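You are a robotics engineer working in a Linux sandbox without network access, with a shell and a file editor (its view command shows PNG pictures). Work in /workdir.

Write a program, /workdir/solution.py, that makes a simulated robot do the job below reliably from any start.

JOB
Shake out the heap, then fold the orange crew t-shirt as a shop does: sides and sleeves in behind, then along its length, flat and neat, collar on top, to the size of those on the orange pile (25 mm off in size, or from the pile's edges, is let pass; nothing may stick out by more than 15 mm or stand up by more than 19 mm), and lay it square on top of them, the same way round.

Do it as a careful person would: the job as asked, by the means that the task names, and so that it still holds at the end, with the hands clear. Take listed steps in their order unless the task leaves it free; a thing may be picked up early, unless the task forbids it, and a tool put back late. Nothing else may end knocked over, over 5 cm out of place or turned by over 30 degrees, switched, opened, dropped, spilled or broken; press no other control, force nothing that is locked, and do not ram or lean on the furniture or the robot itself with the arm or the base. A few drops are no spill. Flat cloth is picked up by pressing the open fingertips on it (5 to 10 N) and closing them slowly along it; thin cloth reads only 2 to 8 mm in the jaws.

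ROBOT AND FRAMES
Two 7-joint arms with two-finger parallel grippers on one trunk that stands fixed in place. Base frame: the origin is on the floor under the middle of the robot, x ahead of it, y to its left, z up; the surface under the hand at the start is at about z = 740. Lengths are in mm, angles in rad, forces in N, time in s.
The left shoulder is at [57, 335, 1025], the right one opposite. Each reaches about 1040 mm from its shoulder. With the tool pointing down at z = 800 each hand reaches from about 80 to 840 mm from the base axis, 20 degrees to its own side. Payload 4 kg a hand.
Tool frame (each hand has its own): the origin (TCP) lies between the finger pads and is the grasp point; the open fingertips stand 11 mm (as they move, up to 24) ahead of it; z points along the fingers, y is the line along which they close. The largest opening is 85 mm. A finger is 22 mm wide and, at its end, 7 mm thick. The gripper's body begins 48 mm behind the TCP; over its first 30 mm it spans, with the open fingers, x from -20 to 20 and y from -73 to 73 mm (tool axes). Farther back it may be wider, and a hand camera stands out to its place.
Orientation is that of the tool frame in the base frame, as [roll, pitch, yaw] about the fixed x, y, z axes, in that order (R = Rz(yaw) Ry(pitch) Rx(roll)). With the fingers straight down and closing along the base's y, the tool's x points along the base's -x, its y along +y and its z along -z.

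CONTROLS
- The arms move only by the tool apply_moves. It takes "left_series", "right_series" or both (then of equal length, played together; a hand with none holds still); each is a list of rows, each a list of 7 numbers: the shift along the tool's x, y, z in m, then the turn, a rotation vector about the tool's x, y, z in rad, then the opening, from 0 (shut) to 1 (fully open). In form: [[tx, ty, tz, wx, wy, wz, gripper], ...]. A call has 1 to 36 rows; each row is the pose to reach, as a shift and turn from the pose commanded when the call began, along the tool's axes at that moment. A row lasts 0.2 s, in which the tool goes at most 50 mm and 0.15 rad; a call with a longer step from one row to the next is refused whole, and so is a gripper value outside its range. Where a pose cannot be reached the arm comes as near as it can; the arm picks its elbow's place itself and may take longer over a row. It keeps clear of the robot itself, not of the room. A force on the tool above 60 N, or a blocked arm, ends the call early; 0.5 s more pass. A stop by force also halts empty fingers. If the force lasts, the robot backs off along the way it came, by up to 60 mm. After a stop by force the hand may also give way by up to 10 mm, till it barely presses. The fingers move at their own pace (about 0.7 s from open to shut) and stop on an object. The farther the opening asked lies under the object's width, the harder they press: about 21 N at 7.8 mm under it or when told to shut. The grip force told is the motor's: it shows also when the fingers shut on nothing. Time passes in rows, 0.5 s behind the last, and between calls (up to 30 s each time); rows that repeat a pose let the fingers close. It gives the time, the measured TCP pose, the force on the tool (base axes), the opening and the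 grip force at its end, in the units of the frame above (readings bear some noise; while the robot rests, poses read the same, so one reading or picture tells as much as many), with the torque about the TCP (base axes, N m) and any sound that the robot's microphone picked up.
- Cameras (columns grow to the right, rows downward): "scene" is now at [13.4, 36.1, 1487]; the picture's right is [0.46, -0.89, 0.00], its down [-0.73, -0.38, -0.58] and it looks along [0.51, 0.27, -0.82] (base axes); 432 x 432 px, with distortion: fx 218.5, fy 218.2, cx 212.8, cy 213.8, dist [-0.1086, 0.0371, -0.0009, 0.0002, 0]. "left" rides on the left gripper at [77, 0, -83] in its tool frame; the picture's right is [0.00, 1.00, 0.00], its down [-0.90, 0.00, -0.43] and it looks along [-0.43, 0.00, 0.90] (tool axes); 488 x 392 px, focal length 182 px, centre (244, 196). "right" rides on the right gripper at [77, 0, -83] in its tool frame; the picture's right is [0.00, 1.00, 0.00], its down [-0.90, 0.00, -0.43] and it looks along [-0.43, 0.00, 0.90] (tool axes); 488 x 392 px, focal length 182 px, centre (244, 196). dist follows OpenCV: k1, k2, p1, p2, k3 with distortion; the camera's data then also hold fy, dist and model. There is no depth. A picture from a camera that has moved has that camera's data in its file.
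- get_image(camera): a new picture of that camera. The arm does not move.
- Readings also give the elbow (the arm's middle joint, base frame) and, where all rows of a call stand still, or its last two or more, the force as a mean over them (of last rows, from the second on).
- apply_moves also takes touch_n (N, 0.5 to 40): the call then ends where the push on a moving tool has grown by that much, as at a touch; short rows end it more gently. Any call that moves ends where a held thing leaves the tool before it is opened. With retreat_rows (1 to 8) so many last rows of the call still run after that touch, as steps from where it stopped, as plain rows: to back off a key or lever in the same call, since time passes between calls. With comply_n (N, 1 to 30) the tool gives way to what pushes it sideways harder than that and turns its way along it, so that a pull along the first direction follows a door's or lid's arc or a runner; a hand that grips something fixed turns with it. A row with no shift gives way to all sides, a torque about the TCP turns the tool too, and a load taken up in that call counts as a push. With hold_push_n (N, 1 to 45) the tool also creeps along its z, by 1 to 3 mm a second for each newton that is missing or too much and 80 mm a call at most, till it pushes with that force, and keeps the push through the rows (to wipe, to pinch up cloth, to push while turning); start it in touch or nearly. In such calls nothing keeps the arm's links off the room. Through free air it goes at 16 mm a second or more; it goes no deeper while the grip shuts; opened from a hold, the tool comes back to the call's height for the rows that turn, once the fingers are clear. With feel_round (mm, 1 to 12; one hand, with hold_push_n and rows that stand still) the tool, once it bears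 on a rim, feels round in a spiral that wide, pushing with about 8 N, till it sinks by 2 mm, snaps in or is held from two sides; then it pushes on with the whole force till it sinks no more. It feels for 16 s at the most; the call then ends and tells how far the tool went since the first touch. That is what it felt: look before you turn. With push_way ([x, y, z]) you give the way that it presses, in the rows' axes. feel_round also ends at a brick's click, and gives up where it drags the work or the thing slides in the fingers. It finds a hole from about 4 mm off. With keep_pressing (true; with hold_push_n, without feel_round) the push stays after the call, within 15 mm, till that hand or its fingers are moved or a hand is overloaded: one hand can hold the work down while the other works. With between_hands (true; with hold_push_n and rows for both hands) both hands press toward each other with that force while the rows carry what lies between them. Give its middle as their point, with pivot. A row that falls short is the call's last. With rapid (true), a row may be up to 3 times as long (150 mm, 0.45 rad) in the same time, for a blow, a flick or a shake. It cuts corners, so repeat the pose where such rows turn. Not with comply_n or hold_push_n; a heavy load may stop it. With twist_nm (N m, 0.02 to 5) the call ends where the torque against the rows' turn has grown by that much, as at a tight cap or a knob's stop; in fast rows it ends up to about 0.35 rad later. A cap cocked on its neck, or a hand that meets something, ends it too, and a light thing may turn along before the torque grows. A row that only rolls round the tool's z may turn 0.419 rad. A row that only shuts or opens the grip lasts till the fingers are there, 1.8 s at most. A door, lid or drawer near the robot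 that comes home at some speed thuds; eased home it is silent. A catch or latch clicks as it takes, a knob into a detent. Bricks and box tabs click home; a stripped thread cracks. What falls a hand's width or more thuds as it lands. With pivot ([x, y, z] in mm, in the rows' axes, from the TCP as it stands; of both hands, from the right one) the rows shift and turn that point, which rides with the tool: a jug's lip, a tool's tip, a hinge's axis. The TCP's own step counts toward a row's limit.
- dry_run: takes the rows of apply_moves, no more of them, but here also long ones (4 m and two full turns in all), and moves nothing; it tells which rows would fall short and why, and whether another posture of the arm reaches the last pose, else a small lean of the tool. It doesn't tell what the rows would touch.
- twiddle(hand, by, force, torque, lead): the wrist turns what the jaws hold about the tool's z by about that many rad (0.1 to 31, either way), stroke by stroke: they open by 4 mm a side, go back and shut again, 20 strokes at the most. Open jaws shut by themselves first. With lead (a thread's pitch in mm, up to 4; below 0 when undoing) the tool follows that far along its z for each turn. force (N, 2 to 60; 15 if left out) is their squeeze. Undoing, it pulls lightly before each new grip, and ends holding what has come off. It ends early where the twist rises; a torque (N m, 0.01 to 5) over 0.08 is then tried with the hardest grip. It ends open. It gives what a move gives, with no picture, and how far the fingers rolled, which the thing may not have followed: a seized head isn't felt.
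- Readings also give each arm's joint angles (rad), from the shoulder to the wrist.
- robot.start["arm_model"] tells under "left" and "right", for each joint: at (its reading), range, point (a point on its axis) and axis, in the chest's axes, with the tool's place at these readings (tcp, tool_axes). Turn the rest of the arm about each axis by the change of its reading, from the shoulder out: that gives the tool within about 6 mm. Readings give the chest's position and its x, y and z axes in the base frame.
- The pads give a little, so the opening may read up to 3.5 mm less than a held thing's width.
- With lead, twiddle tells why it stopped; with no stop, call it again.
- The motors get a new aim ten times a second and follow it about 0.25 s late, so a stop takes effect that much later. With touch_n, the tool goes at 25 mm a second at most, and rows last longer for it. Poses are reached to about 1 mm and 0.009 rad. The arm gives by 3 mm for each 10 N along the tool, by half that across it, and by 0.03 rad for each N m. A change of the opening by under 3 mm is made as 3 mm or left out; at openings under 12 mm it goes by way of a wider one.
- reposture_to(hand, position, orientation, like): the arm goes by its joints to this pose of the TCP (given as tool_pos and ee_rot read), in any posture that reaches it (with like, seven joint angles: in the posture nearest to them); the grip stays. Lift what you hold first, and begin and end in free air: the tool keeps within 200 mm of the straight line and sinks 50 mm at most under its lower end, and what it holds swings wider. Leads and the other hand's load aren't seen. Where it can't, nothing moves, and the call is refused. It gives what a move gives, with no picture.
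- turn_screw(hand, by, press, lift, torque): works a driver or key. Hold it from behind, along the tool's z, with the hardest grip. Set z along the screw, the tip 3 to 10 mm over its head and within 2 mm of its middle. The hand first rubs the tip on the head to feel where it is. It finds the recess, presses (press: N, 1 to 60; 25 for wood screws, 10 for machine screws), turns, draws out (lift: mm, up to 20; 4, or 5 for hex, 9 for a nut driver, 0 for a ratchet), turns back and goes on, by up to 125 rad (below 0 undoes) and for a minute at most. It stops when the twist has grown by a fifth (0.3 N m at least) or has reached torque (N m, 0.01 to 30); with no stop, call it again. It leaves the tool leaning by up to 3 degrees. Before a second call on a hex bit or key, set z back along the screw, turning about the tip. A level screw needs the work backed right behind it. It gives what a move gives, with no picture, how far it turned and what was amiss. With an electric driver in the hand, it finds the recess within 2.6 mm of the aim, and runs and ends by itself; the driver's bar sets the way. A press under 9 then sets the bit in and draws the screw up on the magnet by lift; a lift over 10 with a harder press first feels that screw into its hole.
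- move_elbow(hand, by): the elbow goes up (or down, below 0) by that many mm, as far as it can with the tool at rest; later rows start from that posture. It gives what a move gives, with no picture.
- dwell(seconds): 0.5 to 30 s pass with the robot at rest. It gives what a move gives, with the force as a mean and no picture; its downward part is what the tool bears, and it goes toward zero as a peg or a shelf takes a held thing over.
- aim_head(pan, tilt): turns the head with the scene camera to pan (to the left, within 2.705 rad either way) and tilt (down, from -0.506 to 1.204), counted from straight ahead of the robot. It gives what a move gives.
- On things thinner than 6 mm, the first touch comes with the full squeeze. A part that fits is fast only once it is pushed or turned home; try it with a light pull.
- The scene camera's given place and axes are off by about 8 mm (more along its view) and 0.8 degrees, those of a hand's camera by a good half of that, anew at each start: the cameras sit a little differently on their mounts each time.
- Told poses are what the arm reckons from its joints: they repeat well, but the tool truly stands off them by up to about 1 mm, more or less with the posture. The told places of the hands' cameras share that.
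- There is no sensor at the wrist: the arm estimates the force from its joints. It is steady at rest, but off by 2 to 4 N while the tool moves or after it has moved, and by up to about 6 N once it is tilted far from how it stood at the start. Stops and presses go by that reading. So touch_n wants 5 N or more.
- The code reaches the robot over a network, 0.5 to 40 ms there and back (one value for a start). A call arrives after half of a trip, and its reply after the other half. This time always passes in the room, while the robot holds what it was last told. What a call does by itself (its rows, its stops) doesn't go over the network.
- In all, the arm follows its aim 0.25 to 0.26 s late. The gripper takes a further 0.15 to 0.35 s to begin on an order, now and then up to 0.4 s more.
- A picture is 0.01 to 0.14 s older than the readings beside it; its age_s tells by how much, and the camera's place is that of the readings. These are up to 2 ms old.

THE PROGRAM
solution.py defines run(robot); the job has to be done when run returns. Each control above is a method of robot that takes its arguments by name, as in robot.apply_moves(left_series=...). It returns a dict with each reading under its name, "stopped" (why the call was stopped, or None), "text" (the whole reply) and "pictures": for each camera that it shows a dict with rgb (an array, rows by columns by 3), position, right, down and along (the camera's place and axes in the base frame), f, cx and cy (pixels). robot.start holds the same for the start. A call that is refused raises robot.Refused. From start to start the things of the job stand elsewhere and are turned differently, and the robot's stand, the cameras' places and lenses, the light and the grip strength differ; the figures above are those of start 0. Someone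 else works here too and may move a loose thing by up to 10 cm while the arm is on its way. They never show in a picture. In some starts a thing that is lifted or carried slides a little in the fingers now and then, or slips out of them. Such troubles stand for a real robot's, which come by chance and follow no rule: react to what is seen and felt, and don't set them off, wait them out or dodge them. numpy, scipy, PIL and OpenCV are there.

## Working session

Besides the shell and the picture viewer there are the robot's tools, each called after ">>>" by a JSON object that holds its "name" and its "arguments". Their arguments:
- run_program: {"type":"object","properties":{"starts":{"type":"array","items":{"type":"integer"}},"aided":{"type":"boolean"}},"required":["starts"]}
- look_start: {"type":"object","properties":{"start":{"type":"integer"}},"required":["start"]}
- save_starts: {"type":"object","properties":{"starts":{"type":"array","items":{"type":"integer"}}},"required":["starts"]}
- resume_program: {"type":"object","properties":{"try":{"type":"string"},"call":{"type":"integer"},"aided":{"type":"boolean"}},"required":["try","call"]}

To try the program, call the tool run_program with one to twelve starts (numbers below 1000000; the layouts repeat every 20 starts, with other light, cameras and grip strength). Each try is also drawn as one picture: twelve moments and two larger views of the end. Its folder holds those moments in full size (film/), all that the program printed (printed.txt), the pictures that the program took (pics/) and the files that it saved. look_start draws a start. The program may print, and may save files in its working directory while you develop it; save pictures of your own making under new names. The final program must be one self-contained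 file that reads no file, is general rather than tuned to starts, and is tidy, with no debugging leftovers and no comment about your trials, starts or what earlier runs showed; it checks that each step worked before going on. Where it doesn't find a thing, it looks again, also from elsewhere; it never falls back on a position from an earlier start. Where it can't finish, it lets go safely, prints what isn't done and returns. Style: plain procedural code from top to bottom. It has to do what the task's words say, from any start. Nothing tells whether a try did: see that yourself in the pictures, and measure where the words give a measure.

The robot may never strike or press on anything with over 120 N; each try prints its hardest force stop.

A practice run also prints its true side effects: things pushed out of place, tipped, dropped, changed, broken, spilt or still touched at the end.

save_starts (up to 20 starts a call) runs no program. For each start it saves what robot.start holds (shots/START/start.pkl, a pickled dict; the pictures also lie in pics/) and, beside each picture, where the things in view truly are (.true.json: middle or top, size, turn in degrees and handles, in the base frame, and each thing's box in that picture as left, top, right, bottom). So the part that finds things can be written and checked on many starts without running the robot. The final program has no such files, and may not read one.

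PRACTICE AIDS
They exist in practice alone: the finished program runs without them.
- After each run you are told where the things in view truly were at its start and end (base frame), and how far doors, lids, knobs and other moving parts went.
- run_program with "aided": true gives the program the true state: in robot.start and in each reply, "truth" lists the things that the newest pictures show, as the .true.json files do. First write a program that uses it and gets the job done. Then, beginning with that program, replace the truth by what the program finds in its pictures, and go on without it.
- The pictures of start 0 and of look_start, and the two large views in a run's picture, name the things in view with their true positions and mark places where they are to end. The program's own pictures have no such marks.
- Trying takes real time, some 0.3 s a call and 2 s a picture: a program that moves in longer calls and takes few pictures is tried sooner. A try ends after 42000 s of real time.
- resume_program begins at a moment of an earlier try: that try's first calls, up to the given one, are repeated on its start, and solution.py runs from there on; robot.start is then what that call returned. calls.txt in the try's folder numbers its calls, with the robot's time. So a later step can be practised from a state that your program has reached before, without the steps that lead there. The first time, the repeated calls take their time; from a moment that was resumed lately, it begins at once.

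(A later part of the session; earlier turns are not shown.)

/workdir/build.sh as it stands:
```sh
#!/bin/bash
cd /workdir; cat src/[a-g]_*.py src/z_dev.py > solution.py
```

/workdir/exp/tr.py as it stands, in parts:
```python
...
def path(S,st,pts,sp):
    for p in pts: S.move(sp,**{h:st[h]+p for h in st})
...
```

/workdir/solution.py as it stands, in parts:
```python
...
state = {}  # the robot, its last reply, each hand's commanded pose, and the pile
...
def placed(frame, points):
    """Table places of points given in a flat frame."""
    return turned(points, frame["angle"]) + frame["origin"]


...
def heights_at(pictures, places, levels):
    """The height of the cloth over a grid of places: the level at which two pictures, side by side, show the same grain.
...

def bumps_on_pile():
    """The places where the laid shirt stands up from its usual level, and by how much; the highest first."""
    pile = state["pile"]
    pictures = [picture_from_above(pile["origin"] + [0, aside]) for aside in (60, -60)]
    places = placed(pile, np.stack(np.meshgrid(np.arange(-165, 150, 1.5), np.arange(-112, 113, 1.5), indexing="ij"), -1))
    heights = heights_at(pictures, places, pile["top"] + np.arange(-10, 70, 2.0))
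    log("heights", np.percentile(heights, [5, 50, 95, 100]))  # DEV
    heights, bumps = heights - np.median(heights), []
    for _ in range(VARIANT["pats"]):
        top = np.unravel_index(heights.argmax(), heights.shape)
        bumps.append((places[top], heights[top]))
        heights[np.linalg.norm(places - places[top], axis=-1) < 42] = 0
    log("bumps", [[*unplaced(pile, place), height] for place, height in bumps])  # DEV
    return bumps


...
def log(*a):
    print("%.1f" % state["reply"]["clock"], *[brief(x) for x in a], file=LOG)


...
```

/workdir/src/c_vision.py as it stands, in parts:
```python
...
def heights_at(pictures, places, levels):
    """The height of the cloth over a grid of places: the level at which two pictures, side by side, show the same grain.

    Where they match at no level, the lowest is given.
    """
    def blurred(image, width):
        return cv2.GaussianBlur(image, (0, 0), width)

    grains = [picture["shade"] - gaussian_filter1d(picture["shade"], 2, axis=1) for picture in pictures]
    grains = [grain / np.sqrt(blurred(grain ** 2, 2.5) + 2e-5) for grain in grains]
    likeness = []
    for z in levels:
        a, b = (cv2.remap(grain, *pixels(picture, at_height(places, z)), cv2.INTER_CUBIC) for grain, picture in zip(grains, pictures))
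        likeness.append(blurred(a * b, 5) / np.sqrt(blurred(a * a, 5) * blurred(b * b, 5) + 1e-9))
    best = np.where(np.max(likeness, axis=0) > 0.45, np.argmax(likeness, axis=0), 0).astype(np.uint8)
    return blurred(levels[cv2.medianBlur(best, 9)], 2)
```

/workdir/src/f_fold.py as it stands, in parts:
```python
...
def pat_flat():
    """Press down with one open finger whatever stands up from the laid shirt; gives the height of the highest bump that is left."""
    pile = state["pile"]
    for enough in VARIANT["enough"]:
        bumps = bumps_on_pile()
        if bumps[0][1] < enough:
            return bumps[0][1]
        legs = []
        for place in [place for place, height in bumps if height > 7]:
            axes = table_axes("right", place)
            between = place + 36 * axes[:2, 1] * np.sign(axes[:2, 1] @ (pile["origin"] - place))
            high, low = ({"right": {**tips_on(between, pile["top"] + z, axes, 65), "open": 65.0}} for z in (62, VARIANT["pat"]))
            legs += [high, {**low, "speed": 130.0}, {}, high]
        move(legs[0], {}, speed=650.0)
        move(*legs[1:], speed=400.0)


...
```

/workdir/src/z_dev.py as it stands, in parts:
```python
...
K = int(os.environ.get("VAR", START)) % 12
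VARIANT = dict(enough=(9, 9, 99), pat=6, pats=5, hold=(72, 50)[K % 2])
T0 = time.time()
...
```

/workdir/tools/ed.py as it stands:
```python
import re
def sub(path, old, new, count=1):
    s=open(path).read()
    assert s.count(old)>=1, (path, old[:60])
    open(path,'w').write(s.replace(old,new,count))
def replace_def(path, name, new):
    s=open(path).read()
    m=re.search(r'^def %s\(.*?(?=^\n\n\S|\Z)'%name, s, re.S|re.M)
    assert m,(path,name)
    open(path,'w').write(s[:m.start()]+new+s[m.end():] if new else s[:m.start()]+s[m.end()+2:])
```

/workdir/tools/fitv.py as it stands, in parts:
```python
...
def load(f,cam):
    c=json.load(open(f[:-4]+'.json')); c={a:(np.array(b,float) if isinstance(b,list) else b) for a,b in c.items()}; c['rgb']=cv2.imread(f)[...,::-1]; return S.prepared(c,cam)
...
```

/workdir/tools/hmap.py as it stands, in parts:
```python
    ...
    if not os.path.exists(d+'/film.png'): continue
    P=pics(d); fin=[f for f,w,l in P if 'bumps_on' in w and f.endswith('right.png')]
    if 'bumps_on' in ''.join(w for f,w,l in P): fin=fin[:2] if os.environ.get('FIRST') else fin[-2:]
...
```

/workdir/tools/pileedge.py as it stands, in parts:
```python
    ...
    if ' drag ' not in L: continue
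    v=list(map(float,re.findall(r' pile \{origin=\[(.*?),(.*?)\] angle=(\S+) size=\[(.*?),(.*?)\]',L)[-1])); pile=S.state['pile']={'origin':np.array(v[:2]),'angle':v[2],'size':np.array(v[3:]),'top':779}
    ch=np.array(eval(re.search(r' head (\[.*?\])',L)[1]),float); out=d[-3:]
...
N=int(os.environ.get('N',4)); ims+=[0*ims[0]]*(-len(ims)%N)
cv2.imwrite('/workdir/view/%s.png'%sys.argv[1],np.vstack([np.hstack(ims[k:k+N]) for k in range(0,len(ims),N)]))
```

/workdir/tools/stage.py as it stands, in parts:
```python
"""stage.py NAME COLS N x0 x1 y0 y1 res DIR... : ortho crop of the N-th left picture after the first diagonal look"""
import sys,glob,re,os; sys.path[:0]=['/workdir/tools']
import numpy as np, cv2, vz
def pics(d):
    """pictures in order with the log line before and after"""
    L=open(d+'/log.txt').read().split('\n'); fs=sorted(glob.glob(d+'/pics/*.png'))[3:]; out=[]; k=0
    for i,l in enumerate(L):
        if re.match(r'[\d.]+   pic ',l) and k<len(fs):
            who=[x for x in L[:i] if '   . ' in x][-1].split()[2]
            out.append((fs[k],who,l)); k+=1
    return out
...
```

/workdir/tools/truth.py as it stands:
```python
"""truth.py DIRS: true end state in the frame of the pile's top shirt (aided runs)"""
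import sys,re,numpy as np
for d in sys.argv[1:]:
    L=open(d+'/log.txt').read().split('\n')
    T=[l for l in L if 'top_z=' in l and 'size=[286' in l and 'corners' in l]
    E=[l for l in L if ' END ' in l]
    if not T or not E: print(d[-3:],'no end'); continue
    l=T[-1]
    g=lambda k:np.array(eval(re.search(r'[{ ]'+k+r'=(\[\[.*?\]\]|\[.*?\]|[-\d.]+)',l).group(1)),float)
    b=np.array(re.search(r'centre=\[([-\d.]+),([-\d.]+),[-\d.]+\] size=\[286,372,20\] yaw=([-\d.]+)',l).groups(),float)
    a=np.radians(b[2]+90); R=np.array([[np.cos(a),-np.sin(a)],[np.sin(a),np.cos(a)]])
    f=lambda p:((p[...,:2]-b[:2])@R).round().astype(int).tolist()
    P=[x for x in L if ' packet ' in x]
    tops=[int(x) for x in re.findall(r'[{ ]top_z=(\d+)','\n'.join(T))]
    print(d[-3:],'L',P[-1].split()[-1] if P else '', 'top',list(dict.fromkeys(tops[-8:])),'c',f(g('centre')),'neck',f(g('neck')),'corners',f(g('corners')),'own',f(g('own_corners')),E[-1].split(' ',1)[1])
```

```bash
cd /workdir && cat > tools/bumpt.py <<'EOF'
"""bumpt.py NAME DIRS: the program's own height maps of the laid shirt, all rounds"""
import sys,re,glob,json,os,cv2,numpy as np
ds=[os.path.abspath(d) for d in sys.argv[2:]]; os.chdir('/tmp/w1'); sys.path[:0]=['/workdir','/workdir/tools']
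import solution as S, fitv
from stage import pics
ims=[]
for d in ds:
    P=[(f,l) for f,w,l in pics(d) if 'bumps_on' in w and f.endswith('right.png')]; L=open(d+'/log.txt').read()
    if len(P)<2: continue
    v=list(map(float,re.findall(r' pile \{origin=\[(.*?),(.*?)\] angle=(\S+) size=\[(.*?),(.*?)\]',L)[-1])); pile=S.state['pile']={'origin':np.array(v[:2]),'angle':v[2],'size':np.array(v[3:]),'top':779}
    col=[]; out=d[-3:]
    for k in range(0,min(len(P)-1,6),2):
        ps=[fitv.load(f,'right') for f,l in P[k:k+2]]
        places=S.placed(pile,np.stack(np.meshgrid(np.arange(-165,150,1.5),np.arange(-112,113,1.5),indexing='ij'),-1))
        h=S.heights_at(ps,places,779+np.arange(-10,70,2.0))
        t=re.search(r'top_z=(\d+)',P[k][1]); out+=' | med %.0f max %.0f true %s'%(np.median(h),h.max(),t and t[1])
        col.append(cv2.applyColorMap(np.clip((h[::-1,::-1]-785)/45*255,0,255).astype(np.uint8),cv2.COLORMAP_TURBO))
    col+=[0*col[0]]*(3-len(col)); im=np.vstack(col); cv2.putText(im,d[-3:],(3,14),0,.5,(255,255,255)); ims.append(im); print(out)
cv2.imwrite('/workdir/view/%s.png'%sys.argv[1],np.hstack(ims))
EOF
python3 tools/bumpt.py bt runs/018_start???
```

```text
212 | med 814 max 846 true 828 | med 812 max 823 true 820 | med 808 max 818 true 819
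213 | med 804 max 821 true 824 | med 802 max 813 true 819 | med 799 max 811 true 817
214 | med 803 max 815 true 824 | med 805 max 813 true 815
215 | med 809 max 825 true 820 | med 806 max 817 true 816 | med 806 max 817 true 815
216 | med 807 max 838 true 820 | med 810 max 825 true 818 | med 809 max 843 true 840
217 | med 805 max 817 true 824 | med 799 max 809 true 816 | med 802 max 809 true 813
218 | med 804 max 819 true 823 | med 801 max 811 true 817 | med 801 max 813 true 816
225 | med 800 max 818 true 826 | med 801 max 809 true 815
226 | med 805 max 843 true 825 | med 806 max 843 true 817 | med 802 max 839 true 816
227 | med 801 max 843 true 826 | med 799 max 837 true 820 | med 799 max 847 true 860
```

View /workdir/view/bt.png

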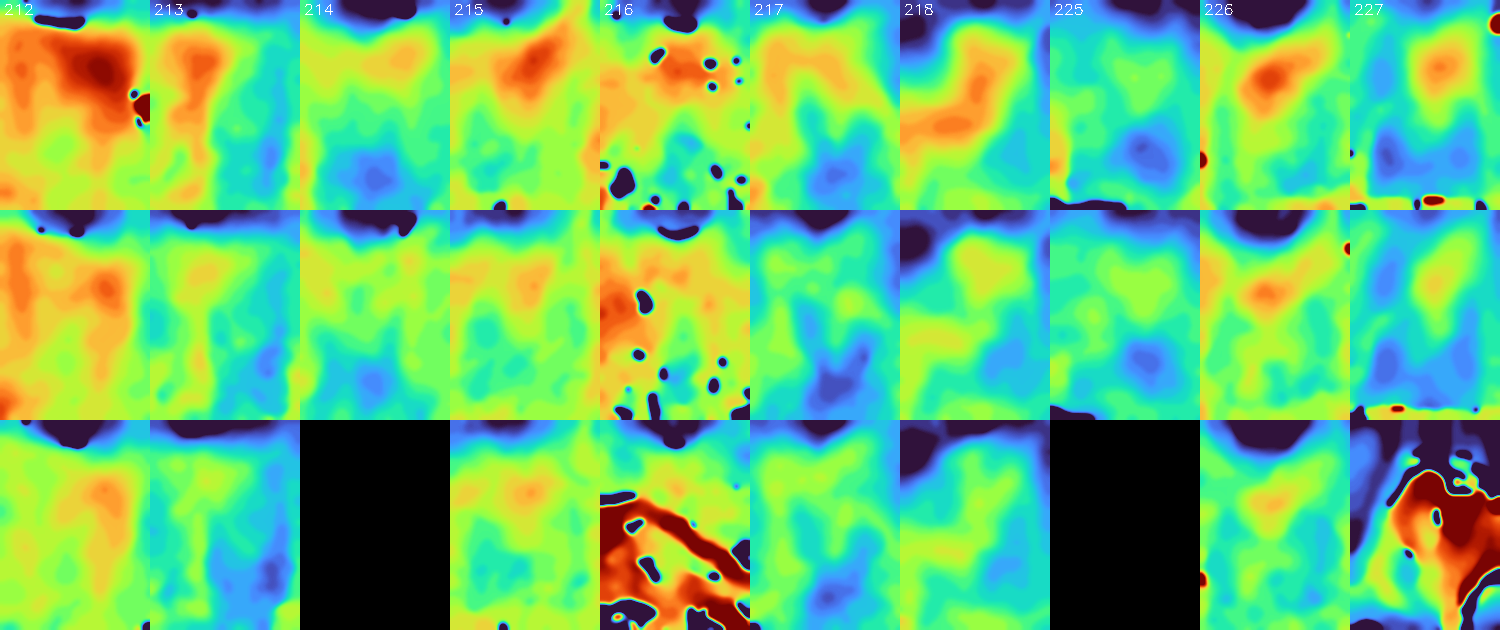

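```bash
cd /workdir && tail -3 /tmp/m1.txt; grep -vE "^\S+   (\.|pic)" local/m_1/log.txt | cut -c1-250 | tail -30
```

```text
6.0 pile {origin=[659,-254] angle=0.23 size=[351,271] top=779}
7.3 FIT {score=474 origin=[991,131] angle=1.36 ink=0.00 face=None area=71 neck=0.85 sh=[0.66,0.51] sl=[0.00,0.00] side=[0.00,0.00] hem=[0.00,0.00]}
8.4 pinch {right=[353,102]} 50 0
15.9 hang right 740
18.8 trail 183 684
20.5 pinch {left=[673,121]} 50 0
28.0 span 624 720 610
30.7 depth 378
33.0 lay
39.9 head [-0.18,-0.14,-0.46,-0.48,0.79,-0.80] 175 0.55
39.9 FIT {score=656 origin=[911,243] angle=1.58 ink=0.00 face=None area=191 neck=0.57 sh=[0.69,0.80] sl=[0.11,0.60] side=[0.00,0.01] hem=[0.00,0.00]}
39.9 faint 0.73 2.76
39.9 faint 0.46 2.30
39.9 flap 234 509
39.9 pinch [416,468] 0 0
46.3 pinch [422,438] 24 1
50.7 drawn 1.80 [0.00,-9,-8,-4.47,0.00,0.00,16,8,-2.89,0.22,-1.00,0.14,1.85,-0.18,-2.83,1.12,-0.05,0.60] [11,nan,nan,39,41,37,47,33,20,19,15,17,25,24,20,24,20,19]
53.4 pinch [417,420] 48 0
58.8 pinch [422,462] 0 1
63.2 drawn 1.80 [-5.01,-6.38,-26,-22,-18,-13,-4.04,-1.62,4.89,9,8,5.52,6.58,-2.51,-3.01,0.87,-0.24,-2.05] [8,nan,nan,21,22,23,25,23,27,25,21,16,10,5.93,6.87,9,10,7.26]
65.9 pinch [417,444] 24 0
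71.3 pinch [423,414] 48 1
75.7 drawn 1.80 [-10,-12,-13,-16,0.00,0.00,0.00,20,23,26,24,22,18,10,10,12,6.93,2.57] [5.17,nan,nan,nan,nan,nan,nan,35,35,34,31,26,18,14,11,8,10,21]
78.4 SETBACK the folded corner could not be pinched alone
```

```bash
cd /workdir && python3 - <<'EOF'
import sys; sys.path[:0]=['tools']
from ed import *
sub('src/c_vision.py',"    return blurred(levels[cv2.medianBlur(best, 9)], 2)","    return blurred(levels[cv2.morphologyEx(cv2.medianBlur(best, 9), cv2.MORPH_OPEN, np.ones((23, 23), np.uint8))], 3)")
sub('src/c_vision.py',"    Where they match at no level, the lowest is given.","    Where they match at no level, the lowest is given; small high spots are taken for mismatches.")
EOF
./build.sh && python3 tools/bumpt.py bt runs/018_start??? && mkdir -p old/b019 && cp src/* old/b019/ 2>/dev/null
```

```text
212 | med 813 max 827 true 828 | med 811 max 817 true 820 | med 807 max 815 true 819
213 | med 803 max 819 true 824 | med 801 max 811 true 819 | med 799 max 807 true 817
214 | med 803 max 813 true 824 | med 804 max 811 true 815
215 | med 808 max 819 true 820 | med 806 max 813 true 816 | med 805 max 813 true 815
216 | med 805 max 819 true 820 | med 808 max 821 true 818 | med 807 max 833 true 840
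217 | med 803 max 813 true 824 | med 799 max 805 true 816 | med 801 max 807 true 813
218 | med 804 max 817 true 823 | med 801 max 809 true 817 | med 800 max 809 true 816
225 | med 799 max 813 true 826 | med 801 max 807 true 815
226 | med 805 max 819 true 825 | med 805 max 815 true 817 | med 801 max 811 true 816
227 | med 799 max 815 true 826 | med 798 max 811 true 820 | med 795 max 833 true 860
```

```bash
cd /workdir && python3 - <<'EOF'
import sys; sys.path[:0]=['tools']
from ed import *
sub('src/z_dev.py',"enough=(9, 9, 99)","enough=(6, 6, 99)")
sub('src/f_fold.py',"if height > 7]","if height > 4]")
EOF
./build.sh && cp src/*.py old/b019/ && python3 -m pyflakes solution.py 2>/dev/null | head
```

```text
(no output)
```

>>> {"name": "run_program", "arguments": {"starts": [228,229,230,231,232,233,234,235,236,237,238,239], "aided": true}}

```text
start 228: the program ran to its end; ended at 169 s after 109 calls; force stops 0; side effects: none; picture: runs/019_start228/film.png
truly, at the start (base frame, mm): orange crew t-shirt middle [447.0, 253.0, 784.0], its own corners (two of the hem, then the upper outer ends) [[353.0, 245.0, 743.0], [457.0, 271.0, 742.0], [366.0, 128.0, 752.0], [378.0, 312.0, 741.0]], the middle of its top edge [556.0, 221.0, 744.0], 12% lying open
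truly, at the end (base frame, mm): orange crew t-shirt middle [683.0, -194.0, 793.0], its own corners (two of the hem, then the upper outer ends) [[840.0, -66.0, 784.0], [813.0, -244.0, 790.0], [759.0, -168.0, 794.0], [740.0, -228.0, 787.0]], the middle of its top edge [852.0, -142.0, 781.0], 29% lying open; downspout adapter middle [540.0, -535.0, 761.0], turned -90.0 degrees; fine screen middle [665.0, -558.0, 784.0], turned -90.0 degrees; leaf basket middle [535.0, -625.0, 776.0], turned 90.0 degrees; weir plate middle [665.0, -600.0, 784.0], turned -90.0 degrees; coarse screen middle [665.0, -642.0, 784.0], turned -90.0 degrees; folded crew t-shirt middle [684.0, -198.0, 769.0], turned -80.0 degrees; folded crew t-shirt middle [697.0, -184.0, 749.0], turned -82.0 degrees
The shirt lies folded on the pile, at most 21 mm beyond its edges and 6 mm uneven.

start 229: the program ran to its end; ended at 204 s after 121 calls; force stops 0; side effects: none; picture: runs/019_start229/film.png
truly, at the start (base frame, mm): orange crew t-shirt middle [463.0, 208.0, 784.0], its own corners (two of the hem, then the upper outer ends) [[557.0, 215.0, 743.0], [453.0, 189.0, 742.0], [544.0, 333.0, 752.0], [532.0, 148.0, 741.0]], the middle of its top edge [354.0, 239.0, 744.0], 12% lying open
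truly, at the end (base frame, mm): orange crew t-shirt middle [624.0, -311.0, 791.0], its own corners (two of the hem, then the upper outer ends) [[738.0, -243.0, 785.0], [747.0, -386.0, 781.0], [744.0, -276.0, 786.0], [701.0, -294.0, 791.0]], the middle of its top edge [814.0, -295.0, 768.0], 30% lying open; leaf basket middle [535.0, -625.0, 776.0], turned 90.0 degrees; downspout adapter middle [540.0, -535.0, 761.0], turned -90.0 degrees; coarse screen middle [665.0, -642.0, 784.0], turned -90.0 degrees; weir plate middle [665.0, -600.0, 784.0], turned -90.0 degrees; fine screen middle [665.0, -558.0, 784.0], turned -90.0 degrees; filter lid middle [690.0, -860.0, 803.0], turned -90.0 degrees; folded crew t-shirt middle [619.0, -314.0, 769.0], turned -87.0 degrees; folded crew t-shirt middle [635.0, -307.0, 749.0], turned -90.0 degrees
The shirt lies folded on the pile, at most 33 mm beyond its edges and 4 mm uneven.
Not done: it does not lie as square and flat as asked.

start 230: the program ran to its end; ended at 177 s after 110 calls; force stops 0; side effects: none; picture: runs/019_start230/film.png
truly, at the start (base frame, mm): orange crew t-shirt middle [463.0, 208.0, 784.0], its own corners (two of the hem, then the upper outer ends) [[557.0, 215.0, 743.0], [453.0, 189.0, 742.0], [544.0, 333.0, 752.0], [532.0, 148.0, 741.0]], the middle of its top edge [354.0, 239.0, 744.0], 12% lying open; folded crew t-shirt middle [545.0, -185.0, 769.0], turned -103.0 degrees; folded crew t-shirt middle [560.0, -180.0, 749.0], turned -106.0 degrees
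truly, at the end (base frame, mm): orange crew t-shirt middle [523.0, -175.0, 792.0], its own corners (two of the hem, then the upper outer ends) [[682.0, -153.0, 784.0], [640.0, -267.0, 781.0], [618.0, -184.0, 787.0], [542.0, -194.0, 786.0]], the middle of its top edge [710.0, -220.0, 781.0], 28% lying open; downspout adapter middle [540.0, -535.0, 761.0], turned -90.0 degrees; leaf basket middle [535.0, -625.0, 776.0], turned 90.0 degrees; fine screen middle [665.0, -558.0, 784.0], turned -90.0 degrees; weir plate middle [665.0, -600.0, 784.0], turned -90.0 degrees; coarse screen middle [665.0, -642.0, 784.0], turned -90.0 degrees; folded crew t-shirt middle [545.0, -185.0, 769.0], turned -103.0 degrees; folded crew t-shirt middle [560.0, -180.0, 749.0], turned -106.0 degrees
The shirt lies folded on the pile, at most 17 mm beyond its edges and 9 mm uneven.

start 231: the program ran to its end; ended at 186 s after 113 calls; force stops 0; side effects: none; picture: runs/019_start231/film.png
truly, at the start (base frame, mm): orange crew t-shirt middle [463.0, 208.0, 784.0], its own corners (two of the hem, then the upper outer ends) [[557.0, 215.0, 743.0], [453.0, 189.0, 742.0], [544.0, 333.0, 752.0], [532.0, 148.0, 741.0]], the middle of its top edge [354.0, 239.0, 744.0], 12% lying open
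truly, at the end (base frame, mm): orange crew t-shirt middle [636.0, -312.0, 789.0], its own corners (two of the hem, then the upper outer ends) [[780.0, -167.0, 764.0], [758.0, -477.0, 786.0], [714.0, -392.0, 786.0], [756.0, -284.0, 785.0]], the middle of its top edge [818.0, -331.0, 771.0], 32% lying open; leaf basket middle [535.0, -625.0, 776.0], turned 90.0 degrees; coarse screen middle [665.0, -642.0, 784.0], turned -90.0 degrees; downspout adapter middle [540.0, -535.0, 761.0], turned -90.0 degrees; weir plate middle [665.0, -600.0, 784.0], turned -90.0 degrees; fine screen middle [665.0, -558.0, 784.0], turned -90.0 degrees; filter lid middle [690.0, -860.0, 803.0], turned -90.0 degrees; folded crew t-shirt middle [624.0, -318.0, 769.0], turned -92.0 degrees; folded crew t-shirt middle [641.0, -317.0, 749.0], turned -94.0 degrees
The shirt lies folded on the pile, at most 31 mm beyond its edges and 7 mm uneven.
Not done: it does not lie as square and flat as asked.

start 232: the program ran to its end; ended at 194 s after 115 calls; force stops 0; side effects: none; picture: runs/019_start232/film.png
truly, at the start (base frame, mm): orange crew t-shirt middle [463.0, 207.0, 784.0], its own corners (two of the hem, then the upper outer ends) [[557.0, 215.0, 743.0], [453.0, 189.0, 742.0], [544.0, 333.0, 752.0], [532.0, 148.0, 741.0]], the middle of its top edge [354.0, 239.0, 744.0], 12% lying open
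truly, at the end (base frame, mm): orange crew t-shirt middle [750.0, -193.0, 792.0], its own corners (two of the hem, then the upper outer ends) [[887.0, -142.0, 782.0], [859.0, -315.0, 780.0], [842.0, -187.0, 797.0], [822.0, -233.0, 791.0]], the middle of its top edge [933.0, -210.0, 781.0], 29% lying open; downspout adapter middle [540.0, -535.0, 761.0], turned -90.0 degrees; fine screen middle [665.0, -558.0, 784.0], turned -90.0 degrees; leaf basket middle [535.0, -625.0, 776.0], turned 90.0 degrees; weir plate middle [665.0, -600.0, 784.0], turned -90.0 degrees; coarse screen middle [665.0, -642.0, 784.0], turned -90.0 degrees; folded crew t-shirt middle [746.0, -200.0, 769.0], turned -100.0 degrees; folded crew t-shirt middle [762.0, -199.0, 749.0], turned -102.0 degrees; filter lid middle [690.0, -860.0, 803.0], turned -90.0 degrees
The shirt lies folded on the pile, at most 30 mm beyond its edges and 9 mm uneven.
Not done: it does not lie as square and flat as asked.

start 233: the program ran to its end; ended at 184 s after 111 calls; force stops 0; side effects: none; picture: runs/019_start233/film.png
truly, at the start (base frame, mm): orange crew t-shirt middle [463.0, 208.0, 784.0], its own corners (two of the hem, then the upper outer ends) [[557.0, 215.0, 743.0], [453.0, 189.0, 742.0], [544.0, 333.0, 752.0], [532.0, 148.0, 741.0]], the middle of its top edge [354.0, 239.0, 744.0], 12% lying open
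truly, at the end (base frame, mm): orange crew t-shirt middle [658.0, -318.0, 792.0], its own corners (two of the hem, then the upper outer ends) [[755.0, -261.0, 795.0], [823.0, -352.0, 781.0], [729.0, -302.0, 788.0], [747.0, -284.0, 786.0]], the middle of its top edge [845.0, -296.0, 781.0], 30% lying open; leaf basket middle [535.0, -625.0, 776.0], turned 90.0 degrees; downspout adapter middle [540.0, -535.0, 761.0], turned -90.0 degrees; coarse screen middle [665.0, -642.0, 784.0], turned -90.0 degrees; weir plate middle [665.0, -600.0, 784.0], turned -90.0 degrees; fine screen middle [665.0, -558.0, 784.0], turned -90.0 degrees; filter lid middle [690.0, -860.0, 803.0], turned -90.0 degrees; folded crew t-shirt middle [677.0, -324.0, 769.0], turned -83.0 degrees; folded crew t-shirt middle [692.0, -311.0, 749.0], turned -86.0 degrees
The shirt lies folded on the pile, at most 26 mm beyond its edges and 6 mm uneven.
Not done: it does not lie as square and flat as asked.

start 234: the program ran to its end; ended at 184 s after 118 calls; force stops 0; side effects: none; picture: runs/019_start234/film.png
truly, at the start (base frame, mm): orange crew t-shirt middle [463.0, 208.0, 784.0], its own corners (two of the hem, then the upper outer ends) [[557.0, 215.0, 743.0], [453.0, 189.0, 742.0], [544.0, 333.0, 752.0], [532.0, 148.0, 741.0]], the middle of its top edge [354.0, 239.0, 744.0], 12% lying open; folded crew t-shirt middle [570.0, -187.0, 769.0], turned -100.0 degrees; folded crew t-shirt middle [586.0, -186.0, 749.0], turned -102.0 degrees
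truly, at the end (base frame, mm): orange crew t-shirt middle [571.0, -182.0, 793.0], its own corners (two of the hem, then the upper outer ends) [[730.0, -92.0, 781.0], [700.0, -284.0, 784.0], [663.0, -294.0, 794.0], [599.0, -209.0, 785.0]], the middle of its top edge [752.0, -203.0, 781.0], 29% lying open; downspout adapter middle [540.0, -535.0, 761.0], turned -90.0 degrees; leaf basket middle [535.0, -625.0, 776.0], turned 90.0 degrees; fine screen middle [665.0, -558.0, 784.0], turned -90.0 degrees; weir plate middle [665.0, -600.0, 784.0], turned -90.0 degrees; coarse screen middle [665.0, -642.0, 784.0], turned -90.0 degrees; folded crew t-shirt middle [570.0, -187.0, 769.0], turned -100.0 degrees; folded crew t-shirt middle [586.0, -186.0, 749.0], turned -102.0 degrees
The shirt lies folded on the pile, at most 26 mm beyond its edges and 8 mm uneven.
Not done: it does not lie as square and flat as asked.

start 235: the program ran to its end; ended at 179 s after 118 calls; force stops 0; side effects: none; picture: runs/019_start235/film.png
truly, at the start (base frame, mm): orange crew t-shirt middle [446.0, 253.0, 784.0], its own corners (two of the hem, then the upper outer ends) [[353.0, 245.0, 743.0], [457.0, 271.0, 742.0], [366.0, 128.0, 752.0], [378.0, 312.0, 741.0]], the middle of its top edge [556.0, 221.0, 744.0], 12% lying open; folded crew t-shirt middle [530.0, -201.0, 769.0], turned -91.0 degrees; folded crew t-shirt middle [547.0, -200.0, 749.0], turned -94.0 degrees
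truly, at the end (base frame, mm): orange crew t-shirt middle [511.0, -194.0, 791.0], its own corners (two of the hem, then the upper outer ends) [[674.0, -97.0, 784.0], [651.0, -342.0, 791.0], [593.0, -199.0, 793.0], [581.0, -197.0, 784.0]], the middle of its top edge [685.0, -185.0, 781.0], 29% lying open; downspout adapter middle [540.0, -535.0, 761.0], turned -90.0 degrees; leaf basket middle [535.0, -625.0, 776.0], turned 90.0 degrees; fine screen middle [665.0, -558.0, 784.0], turned -90.0 degrees; weir plate middle [665.0, -600.0, 784.0], turned -90.0 degrees; coarse screen middle [665.0, -642.0, 784.0], turned -90.0 degrees; folded crew t-shirt middle [530.0, -202.0, 769.0], turned -91.0 degrees; folded crew t-shirt middle [547.0, -200.0, 749.0], turned -94.0 degrees
The shirt lies folded on the pile, at most 38 mm beyond its edges and 7 mm uneven.
Not done: it does not lie as square and flat as asked.

start 236: the program ran to its end; ended at 180 s after 112 calls; force stops 0; side effects: none; picture: runs/019_start236/film.png
truly, at the start (base frame, mm): orange crew t-shirt middle [447.0, 253.0, 784.0], its own corners (two of the hem, then the upper outer ends) [[353.0, 245.0, 743.0], [457.0, 271.0, 742.0], [366.0, 128.0, 752.0], [378.0, 312.0, 741.0]], the middle of its top edge [556.0, 221.0, 744.0], 12% lying open; folded crew t-shirt middle [555.0, -248.0, 769.0], turned -102.0 degrees; folded crew t-shirt middle [570.0, -244.0, 749.0], turned -105.0 degrees
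truly, at the end (base frame, mm): orange crew t-shirt middle [535.0, -239.0, 792.0], its own corners (two of the hem, then the upper outer ends) [[719.0, -207.0, 784.0], [685.0, -335.0, 789.0], [609.0, -243.0, 793.0], [529.0, -260.0, 784.0]], the middle of its top edge [705.0, -270.0, 781.0], 27% lying open; downspout adapter middle [540.0, -535.0, 761.0], turned -90.0 degrees; leaf basket middle [535.0, -625.0, 776.0], turned 90.0 degrees; fine screen middle [665.0, -558.0, 784.0], turned -90.0 degrees; weir plate middle [665.0, -600.0, 784.0], turned -90.0 degrees; coarse screen middle [665.0, -642.0, 784.0], turned -90.0 degrees; folded crew t-shirt middle [555.0, -248.0, 769.0], turned -102.0 degrees; folded crew t-shirt middle [570.0, -244.0, 749.0], turned -105.0 degrees; filter lid middle [690.0, -860.0, 803.0], turned -90.0 degrees
The shirt lies folded on the pile, at most 8 mm beyond its edges and 10 mm uneven.

start 237: the program ran to its end; ended at 191 s after 116 calls; force stops 0; side effects: none; picture: runs/019_start237/film.png
truly, at the start (base frame, mm): orange crew t-shirt middle [447.0, 253.0, 784.0], its own corners (two of the hem, then the upper outer ends) [[353.0, 245.0, 743.0], [457.0, 271.0, 742.0], [366.0, 128.0, 752.0], [378.0, 312.0, 741.0]], the middle of its top edge [556.0, 221.0, 744.0], 12% lying open; folded crew t-shirt middle [576.0, -252.0, 769.0], turned -78.0 degrees; folded crew t-shirt middle [589.0, -239.0, 749.0], turned -81.0 degrees
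truly, at the end (base frame, mm): orange crew t-shirt middle [570.0, -252.0, 791.0], its own corners (two of the hem, then the upper outer ends) [[711.0, -76.0, 786.0], [717.0, -318.0, 782.0], [661.0, -229.0, 790.0], [634.0, -286.0, 786.0]], the middle of its top edge [744.0, -212.0, 781.0], 29% lying open; downspout adapter middle [540.0, -535.0, 761.0], turned -90.0 degrees; leaf basket middle [535.0, -625.0, 776.0], turned 90.0 degrees; fine screen middle [665.0, -558.0, 784.0], turned -90.0 degrees; weir plate middle [665.0, -600.0, 784.0], turned -90.0 degrees; coarse screen middle [665.0, -642.0, 784.0], turned -90.0 degrees; folded crew t-shirt middle [576.0, -252.0, 769.0], turned -78.0 degrees; folded crew t-shirt middle [589.0, -239.0, 749.0], turned -81.0 degrees; filter lid middle [690.0, -860.0, 803.0], turned -90.0 degrees
The shirt lies folded on the pile, at most 24 mm beyond its edges and 8 mm uneven.

start 238: the program ran to its end; ended at 147 s after 98 calls; force stops 0; side effects: none; picture: runs/019_start238/film.png
truly, at the start (base frame, mm): orange crew t-shirt middle [447.0, 253.0, 784.0], its own corners (two of the hem, then the upper outer ends) [[353.0, 245.0, 743.0], [457.0, 271.0, 742.0], [366.0, 128.0, 752.0], [378.0, 312.0, 741.0]], the middle of its top edge [556.0, 221.0, 744.0], 12% lying open; folded crew t-shirt middle [549.0, -217.0, 769.0], turned -83.0 degrees; folded crew t-shirt middle [563.0, -205.0, 749.0], turned -86.0 degrees
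truly, at the end (base frame, mm): orange crew t-shirt middle [723.0, 97.0, 751.0], its own corners (two of the hem, then the upper outer ends) [[860.0, 473.0, 742.0], [904.0, 64.0, 757.0], [399.0, -31.0, 761.0], [868.0, 191.0, 752.0]], the middle of its top edge [634.0, 121.0, 751.0], 39% lying open
Beginning anew, as the shirt did not open flat
Beginning anew, as the shirt did not open flat
Not done: the shirt is not folded and laid on the pile, as the shirt would not lie flat in the time.

start 239: the program ran to its end; ended at 201 s after 125 calls; force stops 0; side effects: none; picture: runs/019_start239/film.png
truly, at the start (base frame, mm): orange crew t-shirt middle [447.0, 253.0, 784.0], its own corners (two of the hem, then the upper outer ends) [[353.0, 245.0, 743.0], [457.0, 271.0, 742.0], [366.0, 128.0, 752.0], [378.0, 312.0, 741.0]], the middle of its top edge [556.0, 221.0, 744.0], 12% lying open; folded crew t-shirt middle [599.0, -222.0, 769.0], turned -85.0 degrees; folded crew t-shirt middle [614.0, -212.0, 749.0], turned -88.0 degrees
truly, at the end (base frame, mm): orange crew t-shirt middle [619.0, -161.0, 784.0], its own corners (two of the hem, then the upper outer ends) [[763.0, -204.0, 781.0], [409.0, -332.0, 799.0], [849.0, -233.0, 741.0], [706.0, -40.0, 741.0]], the middle of its top edge [768.0, -93.0, 757.0], 33% lying open; downspout adapter middle [540.0, -535.0, 761.0], turned -90.0 degrees; leaf basket middle [535.0, -625.0, 776.0], turned 90.0 degrees; fine screen middle [665.0, -558.0, 784.0], turned -90.0 degrees; weir plate middle [665.0, -600.0, 784.0], turned -90.0 degrees; coarse screen middle [665.0, -642.0, 784.0], turned -90.0 degrees; folded crew t-shirt middle [599.0, -222.0, 769.0], turned -85.0 degrees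; folded crew t-shirt middle [614.0, -212.0, 749.0], turned -88.0 degrees; filter lid middle [690.0, -860.0, 803.0], turned -90.0 degrees
The shirt lies folded on the pile, at most 87 mm beyond its edges and 16 mm uneven.
Not done: it does not lie as square and flat as asked.
```

```bash
cd /workdir && python3 tools/truth.py runs/019_start???; N=6 python3 tools/overlay.py ov runs/019_start??? ; for d in runs/019_start???; do echo == $d; grep -E " (drawn|hem|packet|drift|askew|drag|SETBACK|END|REFUSED) " $d/log.txt | cut -c1-220; grep -E " short [-0-9]" $d/log.txt | cut -c1-100; done
```

```text
228 L 336 top [827, 824] c [0, 4] neck [175, 26] corners [[-149, 126], [-164, -129], [161, -144], [168, 144]] own [[177, 103], [119, -68], [79, 17], [50, -39]] END 5.95 [-3.58,11,21,15]
229 L 329 top [816, 814, 813] c [5, 3] neck [196, 9] corners [[-174, 117], [-151, -126], [189, -139], [137, 155]] own [[123, 65], [124, -79], [127, 31], [83, 16]] END 4.18 [1.12,10,33,25]
230 L 338 top [823, 822, 816] c [-24, 5] neck [169, 3] corners [[-175, -123], [156, -123], [137, 132], [-175, 136]] own [[126, 62], [111, -59], [71, 17], [-1, -9]] END 9 [17,-0.48,8.00,7.44]
231 L 340 top [815, 811] c [12, 6] neck [194, -6] corners [[-157, -130], [163, -149], [169, 166], [-156, 122]] own [[151, 156], [139, -154], [93, -71], [131, 39]] END 6.97 [-4.57,26,28,31]
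232 L 344 top [824, 819] c [3, 8] neck [186, 23] corners [[-138, -128], [184, -121], [158, 165], [-171, 121]] own [[129, 82], [131, -94], [92, 29], [81, -19]] END 9 [0.22,5.13,30,29]
233 L 350 top [821, 815] c [-18, 8] neck [170, 7] corners [[-193, 122], [-164, -132], [173, -116], [128, 158]] own [[85, 53], [141, -46], [54, 15], [74, 31]] END 6.00 [24,12,18,26]
234 L 331 top [817, 816, 814] c [0, 5] neck [182, 16] corners [[-140, -122], [179, -130], [158, 142], [-147, 141]] own [[141, 121], [145, -73], [110, -89], [32, -17]] END 7.56 [-4.80,2.50,23,26]
235 L 341 top [818, 815] c [-19, 8] neck [155, 20] corners [[-181, 135], [-179, -131], [119, -148], [122, 170]] own [[142, 107], [123, -138], [63, 4], [51, 6]] END 6.53 [11,13,-3.47,38]
236 L 323 top [826, 816, 814] c [-21, 5] neck [151, 10] corners [[-170, -120], [144, -124], [139, 130], [-167, 132]] own [[152, 74], [145, -58], [52, 16], [-23, -17]] END 10 [7.81,-0.09,-3.60,6.49]
237 L 318 top [820, 814] c [-6, 1] neck [173, 4] corners [[-154, 127], [-170, -120], [166, -131], [158, 161]] own [[169, 144], [124, -94], [88, 5], [50, -45]] END 7.72 [-1.23,11,15,24]
238 no end
239 L 325 top [829, 822] c [25, 59] neck [180, 114] corners [[-135, 148], [-202, -113], [251, -58], [145, 238]] own [[165, 4], [-199, -93], [248, -33], [122, 172]] END 16 [36,-0.88,55,87]
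== runs/019_start228
68.6 drawn 2.80 [3.62,4.62,0.03,-0.05,-0.20,0.04,1.55,0.59,1.50,0.80,1.59,1.24,1.01,0.55,0.39] [1.02,0.57,0.54,0.47,0.70,0.34,0.56,0.23,-0.11,-0.01,0.33,0.53,0.53,0.22,0.30]
103.1 hem 3.05 [-112,116] 334 123 -7.03
127.7 packet [-130,130] [-134,139] {left=333 right=326} 336
136.8 drag 65
144.1 drift [nan,17] [nan,7.10] 273 337
144.1 askew -5.33 {half=63 stagger=5.98}
166.0 END 5.95 [-3.58,11,21,15]
114.3 short -19 [-9,578] 69 [nan,nan,nan,-23,-22,-22,-20,-17,-16,-14]
117.8 short -12 [-9,544] 69 [nan,nan,nan,nan,-13,-12,-13,-11,-6.68,-3.13]
121.2 short -1.08 [-9,522] 69 [nan,nan,nan,nan,nan,-4.41,-3.65,-1.08,-0.07,3.96]
== runs/019_start229
70.6 drawn 2.90 [0.00,0.00,0.00,0.00,0.00,0.00,0.00,0.00,0.00,-0.04,-0.06,1.07,-0.70,0.60,0.34,-0.20,-0.02] [nan,nan,nan,nan,nan,nan,nan,nan,nan,nan,nan,0.36,0.56,0.37,0.01,0.06,-0.10]
107.2 hem 2.73 [-113,107] 341 90 17
125.8 packet [-118,130] [-127,126] {left=345 right=341} 329
136.0 drag 65
145.1 drift [nan,23] [nan,11] 252 369
145.1 askew -19 {half=83 stagger=2.47}
152.8 drift [nan,21] [nan,10] 252 369
152.8 askew -17 {half=83 stagger=-4.32}
159.9 drift [nan,15] [nan,4.06] 252 369
159.9 askew -11 {half=83 stagger=-11}
201.2 END 4.18 [1.12,10,33,25]
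118.1 short 9 [20,602] 60 [15,13,10,4.05,2.03,3.15,5.32,9,11,15]
== runs/019_start230
65.6 drawn 2.40 [-2.65,0.25,1.37,0.17,0.56,0.88,1.33,1.07,0.31,-0.63,1.88,1.57,-0.13,1.10,2.16,0.20,0.66,0.26] [0.09,0.47,nan,nan,nan,0.42,0.33,0.48,0.38,0.27,0.56,0.51,0.77,0.30,0.37,0.07,0.42,0.31]
100.2 hem 2.76 [-111,112] 332 108 4.35
120.4 packet [-125,135] [-136,137] {left=328 right=336} 338
131.7 drag 65
138.6 drift [nan,1.20] [nan,-3.51] 273 81
138.6 askew 6.23 {half=62 stagger=-2.85}
174.1 END 9 [17,-0.48,8.00,7.44]
112.9 short -0.26 [3.99,552] 90 [nan,nan,nan,2.15,0.67,-0.49,-1.09,-0.66,-0.52,0.94]
== runs/019_start231
62.6 drawn 2.00 [1.27,1.30,1.24,-2.49,-0.72,-1.01,-1.30,-1.08,-0.70,-0.97,-0.86,-0.32,0.17,-0.27,-0.45,-0.21,-0.03,0.38,0.21] [0.16,nan,nan,nan,nan,nan,0.26,0.20,0.14,0.16,-0.06,0.09,-0.00,-0.02,-0.20,-0.06,0.02,0.08,0.2
89.6 hem 6.63 [-99,120] 340 123 -2.80
109.4 packet [-122,141] [-140,138] {left=327 right=335} 340
120.6 drag 65
130.3 drift [29,10] [42,0.00] 279 323
130.3 askew 21 {half=86 stagger=-5.56}
137.4 drift [35,27] [47,17] 279 323
137.4 askew 15 {half=86 stagger=2.30}
144.7 drift [35,35] [48,25] 279 323
144.7 askew 11 {half=86 stagger=7.98}
183.1 END 6.97 [-4.57,26,28,31]
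102.3 short -3.70 [-14,553] 102 [nan,nan,nan,nan,nan,-3.21,-4.28,-5.13,-3.94,-3.54]
== runs/019_start232
72.3 drawn 2.40 [0.00,0.00,0.00,0.00,0.00,0.00,0.00,0.00,0.00,0.00,-0.24,0.18,0.48,0.18,0.29,0.78,-0.25,-0.68] [nan,nan,nan,nan,nan,nan,nan,nan,nan,nan,nan,nan,0.24,0.09,-0.06,0.06,0.08,-0.05]
105.4 hem -0.52 [-121,106] 330 124 -18
124.7 packet [-128,138] [-140,142] {left=315 right=329} 344
134.7 drag 14
144.4 drift [17,-1.34] [17,-6.42] 282 94
144.4 askew 13 {half=65 stagger=-6.25}
152.9 drift [21,3.91] [21,-1.16] 282 94
152.9 askew 11 {half=65 stagger=-2.72}
190.4 END 9 [0.22,5.13,30,29]
117.4 short -2.27 [-10,573] 69 [nan,nan,9,6.69,4.49,1.20,-2.93,-6.95,-10,-12]
== runs/019_start233
68.7 drawn 2.80 [-1.04,-0.86,1.68,-0.87,-0.17,0.65,0.48,0.33,-0.80,-1.46,0.51,0.61,0.18,0.41,0.13,-0.38,0.17,0.11,-1.13] [nan,nan,nan,nan,nan,nan,nan,nan,nan,nan,nan,0.06,-0.15,-0.25,-0.61,-0.63,-0.48,-0.46,-0.45]
103.7 hem -4.34 [-118,100] 336 108 -7.35
121.6 packet [-128,145] [-135,135] {left=326 right=337} 350
132.3 drag 64
143.7 drift [nan,7.29] [nan,-5.01] 270 423
143.7 askew 3.90 {half=86 stagger=-6.14}
180.8 END 6.00 [24,12,18,26]
114.7 short 10 [1.50,574] 83 [nan,20,15,14,11,10,11,10,9,8]
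== runs/019_start234
68.7 drawn 2.40 [0.75,0.55,-1.09,-0.60,0.42,-0.43,0.46,-0.98,-0.70,1.00,-1.76,-0.81,-1.15,-0.57,0.64,-0.26,-1.09,-0.95] [nan,nan,nan,nan,0.34,0.06,-0.08,0.05,-0.03,-0.35,-0.36,-0.30,0.02,-0.55,-0.30,0.13,0.00,-0.26]
103.3 hem 12 [-113,120] 337 105 15
120.4 packet [-126,143] [-139,127] {left=328 right=324} 331
139.1 drag 65
146.9 drift [nan,0.79] [nan,-4.55] 266 107
146.9 askew 1.83 {half=64 stagger=0.10}
181.1 END 7.56 [-4.80,2.50,23,26]
112.8 short -9 [12,574] 72 [nan,nan,-12,-11,-12,-11,-9,-8,-8,-6.61]
== runs/019_start235
63.3 drawn 3.50 [-0.31,1.03,0.99,-1.84,-1.72,-1.62,-1.07,0.10,-0.91,-1.73,-0.87,0.43,0.85,1.06,0.12,-0.49,-0.33,-0.34,-0.92] [2.29,1.55,0.36,0.55,0.29,0.26,-0.00,0.20,0.50,0.39,0.57,0.87,0.58,0.70,0.47,0.04,0.17,0.55,0.3
94.2 hem 4.37 [-106,122] 327 111 12
113.7 packet [-134,134] [-130,142] {left=328 right=328} 341
123.3 drag 65
130.8 drift [nan,17] [nan,9] 272 218
130.8 askew -13 {half=90 stagger=4.71}
140.3 drift [nan,13] [nan,5.23] 272 218
140.3 askew -9 {half=90 stagger=-0.27}
175.9 END 6.53 [11,13,-3.47,38]
105.2 short -6.20 [3.31,535] 95 [nan,nan,nan,nan,-7.69,-5.12,-6.11,-6.93,-6.26,-5.60]
== runs/019_start236
68.6 drawn 2.80 [3.67,3.36,0.79,0.69,0.65,0.66,0.76,0.91,-0.08,-0.51,-1.25,-1.79,-1.78,-0.96,0.21,-0.04,0.73,0.89,0.25] [1.05,0.79,0.01,-0.07,0.11,0.22,0.38,0.27,0.03,0.03,0.09,0.19,0.58,0.44,0.29,0.28,0.13,-0.12,0.32]
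101.7 hem 5.17 [-108,110] 340 119 -9
125.4 packet [-125,126] [-125,133] {left=339 right=343} 323
134.9 drag 65
142.7 drift [nan,1.97] [nan,-4.33] 258 153
142.7 askew 0.39 {half=61 stagger=1.25}
176.9 END 10 [7.81,-0.09,-3.60,6.49]
113.1 short -21 [-9,562] 95 [nan,nan,nan,nan,nan,-19,-20,-21,-21,-23]
116.5 short -3.81 [-9,524] 95 [nan,nan,nan,nan,nan,-3.67,-3.32,-3.75,-4.04,-4.53]
== runs/019_start237
71.0 drawn 2.90 [-1.10,-1.34,1.17,-3.11,-1.81,-1.37,-1.39,-2.11,-1.74,-0.69,-0.25,-0.30,-0.83,1.79,1.22,2.21,0.94,0.42,1.54] [0.69,0.94,0.45,0.72,0.83,0.77,0.79,0.51,0.56,0.55,0.70,0.35,0.38,0.53,0.59,1.23,0.49,0.74,0.31
102.9 hem 4.89 [-104,110] 331 109 0.96
121.7 packet [-121,129] [-126,132] {left=348 right=345} 318
131.5 drag 65
139.4 drift [15,15] [32,3.64] 258 389
139.4 askew 14 {half=83 stagger=3.50}
146.7 drift [7.14,20] [24,8] 258 389
146.7 askew 7.96 {half=83 stagger=9}
187.9 END 7.72 [-1.23,11,15,24]
114.4 short -7.49 [-2.08,574] 65 [nan,nan,nan,-9,-9,-7.03,-7.65,-7.57,-5.31,-4.04]
== runs/019_start238
68.8 drawn 3.60 [2.51,2.88,-0.90,-0.80,-0.30,-0.80,-0.08,0.76,-0.67,-0.86,-1.59,-0.09,-1.49,-1.16,-0.26,0.33,0.07,0.62,0.37] [-0.67,-0.64,0.29,0.04,0.21,0.03,0.11,0.72,0.36,0.77,0.25,0.52,0.15,0.45,0.54,0.56,0.21,0.16,0.
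72.2 SETBACK the shirt did not open flat
128.3 drawn 6.30 [-2.36,-2.89,-3.62,-8,-7.99,-7.09,-6.66,-5.85,-6.64,-5.06,-4.21,-3.97,-3.90,-3.14,-2.73,-2.78,-1.60,-2.19,-0.52,0.49] [nan,nan,nan,nan,nan,nan,nan,nan,nan,nan,nan,nan,nan,nan,nan,nan,nan,nan,42,40]
137.0 drawn 4.00 [0.00,0.00,0.00,0.00,0.00,0.00,0.00,0.00,0.00,0.00,0.00,0.00,0.00,0.00,0.00,0.00,-43,-41,-37,-34] [nan,nan,nan,nan,nan,nan,nan,nan,nan,nan,nan,nan,nan,nan,nan,nan,nan,nan,nan,nan]
140.4 SETBACK the shirt did not open flat
== runs/019_start239
64.8 drawn 2.30 [-2.63,-0.16,-3.44,-1.73,-2.97,-0.77,-1.39,-1.68,-0.95,-1.88,-1.94,0.49,-0.31,-0.02,0.04,-0.33,-0.21,-0.85] [-0.02,0.36,-0.03,-0.05,-0.09,0.14,0.04,0.43,0.28,0.16,-0.12,0.12,0.00,0.11,0.01,-0.15,0.21,-0.1
97.7 hem -2.08 [-94,111] 344 99 12
136.8 packet [-87,-10] [-132,136] {left=367 right=349} 325
155.6 drag 65
163.9 drift [nan,0.16] [nan,-9] 268 291
163.9 askew 5.11 {half=83 stagger=30}
197.6 END 16 [36,-0.88,55,87]
115.6 short 72 [3.04,556] 110 [nan,nan,53,72,76,89,nan,nan,nan,nan]
118.7 short 15 [3.04,646] 110 [-6.36,-1.46,6.03,12,21,48,76,nan,nan,80]
121.7 short 13 [3.04,673] 110 [-16,-13,-11,-1.51,9,40,75,nan,86,50]
125.9 short 15 [3.04,696] 110 [-28,-22,-20,-10,-4.58,25,69,86,62,36]
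```

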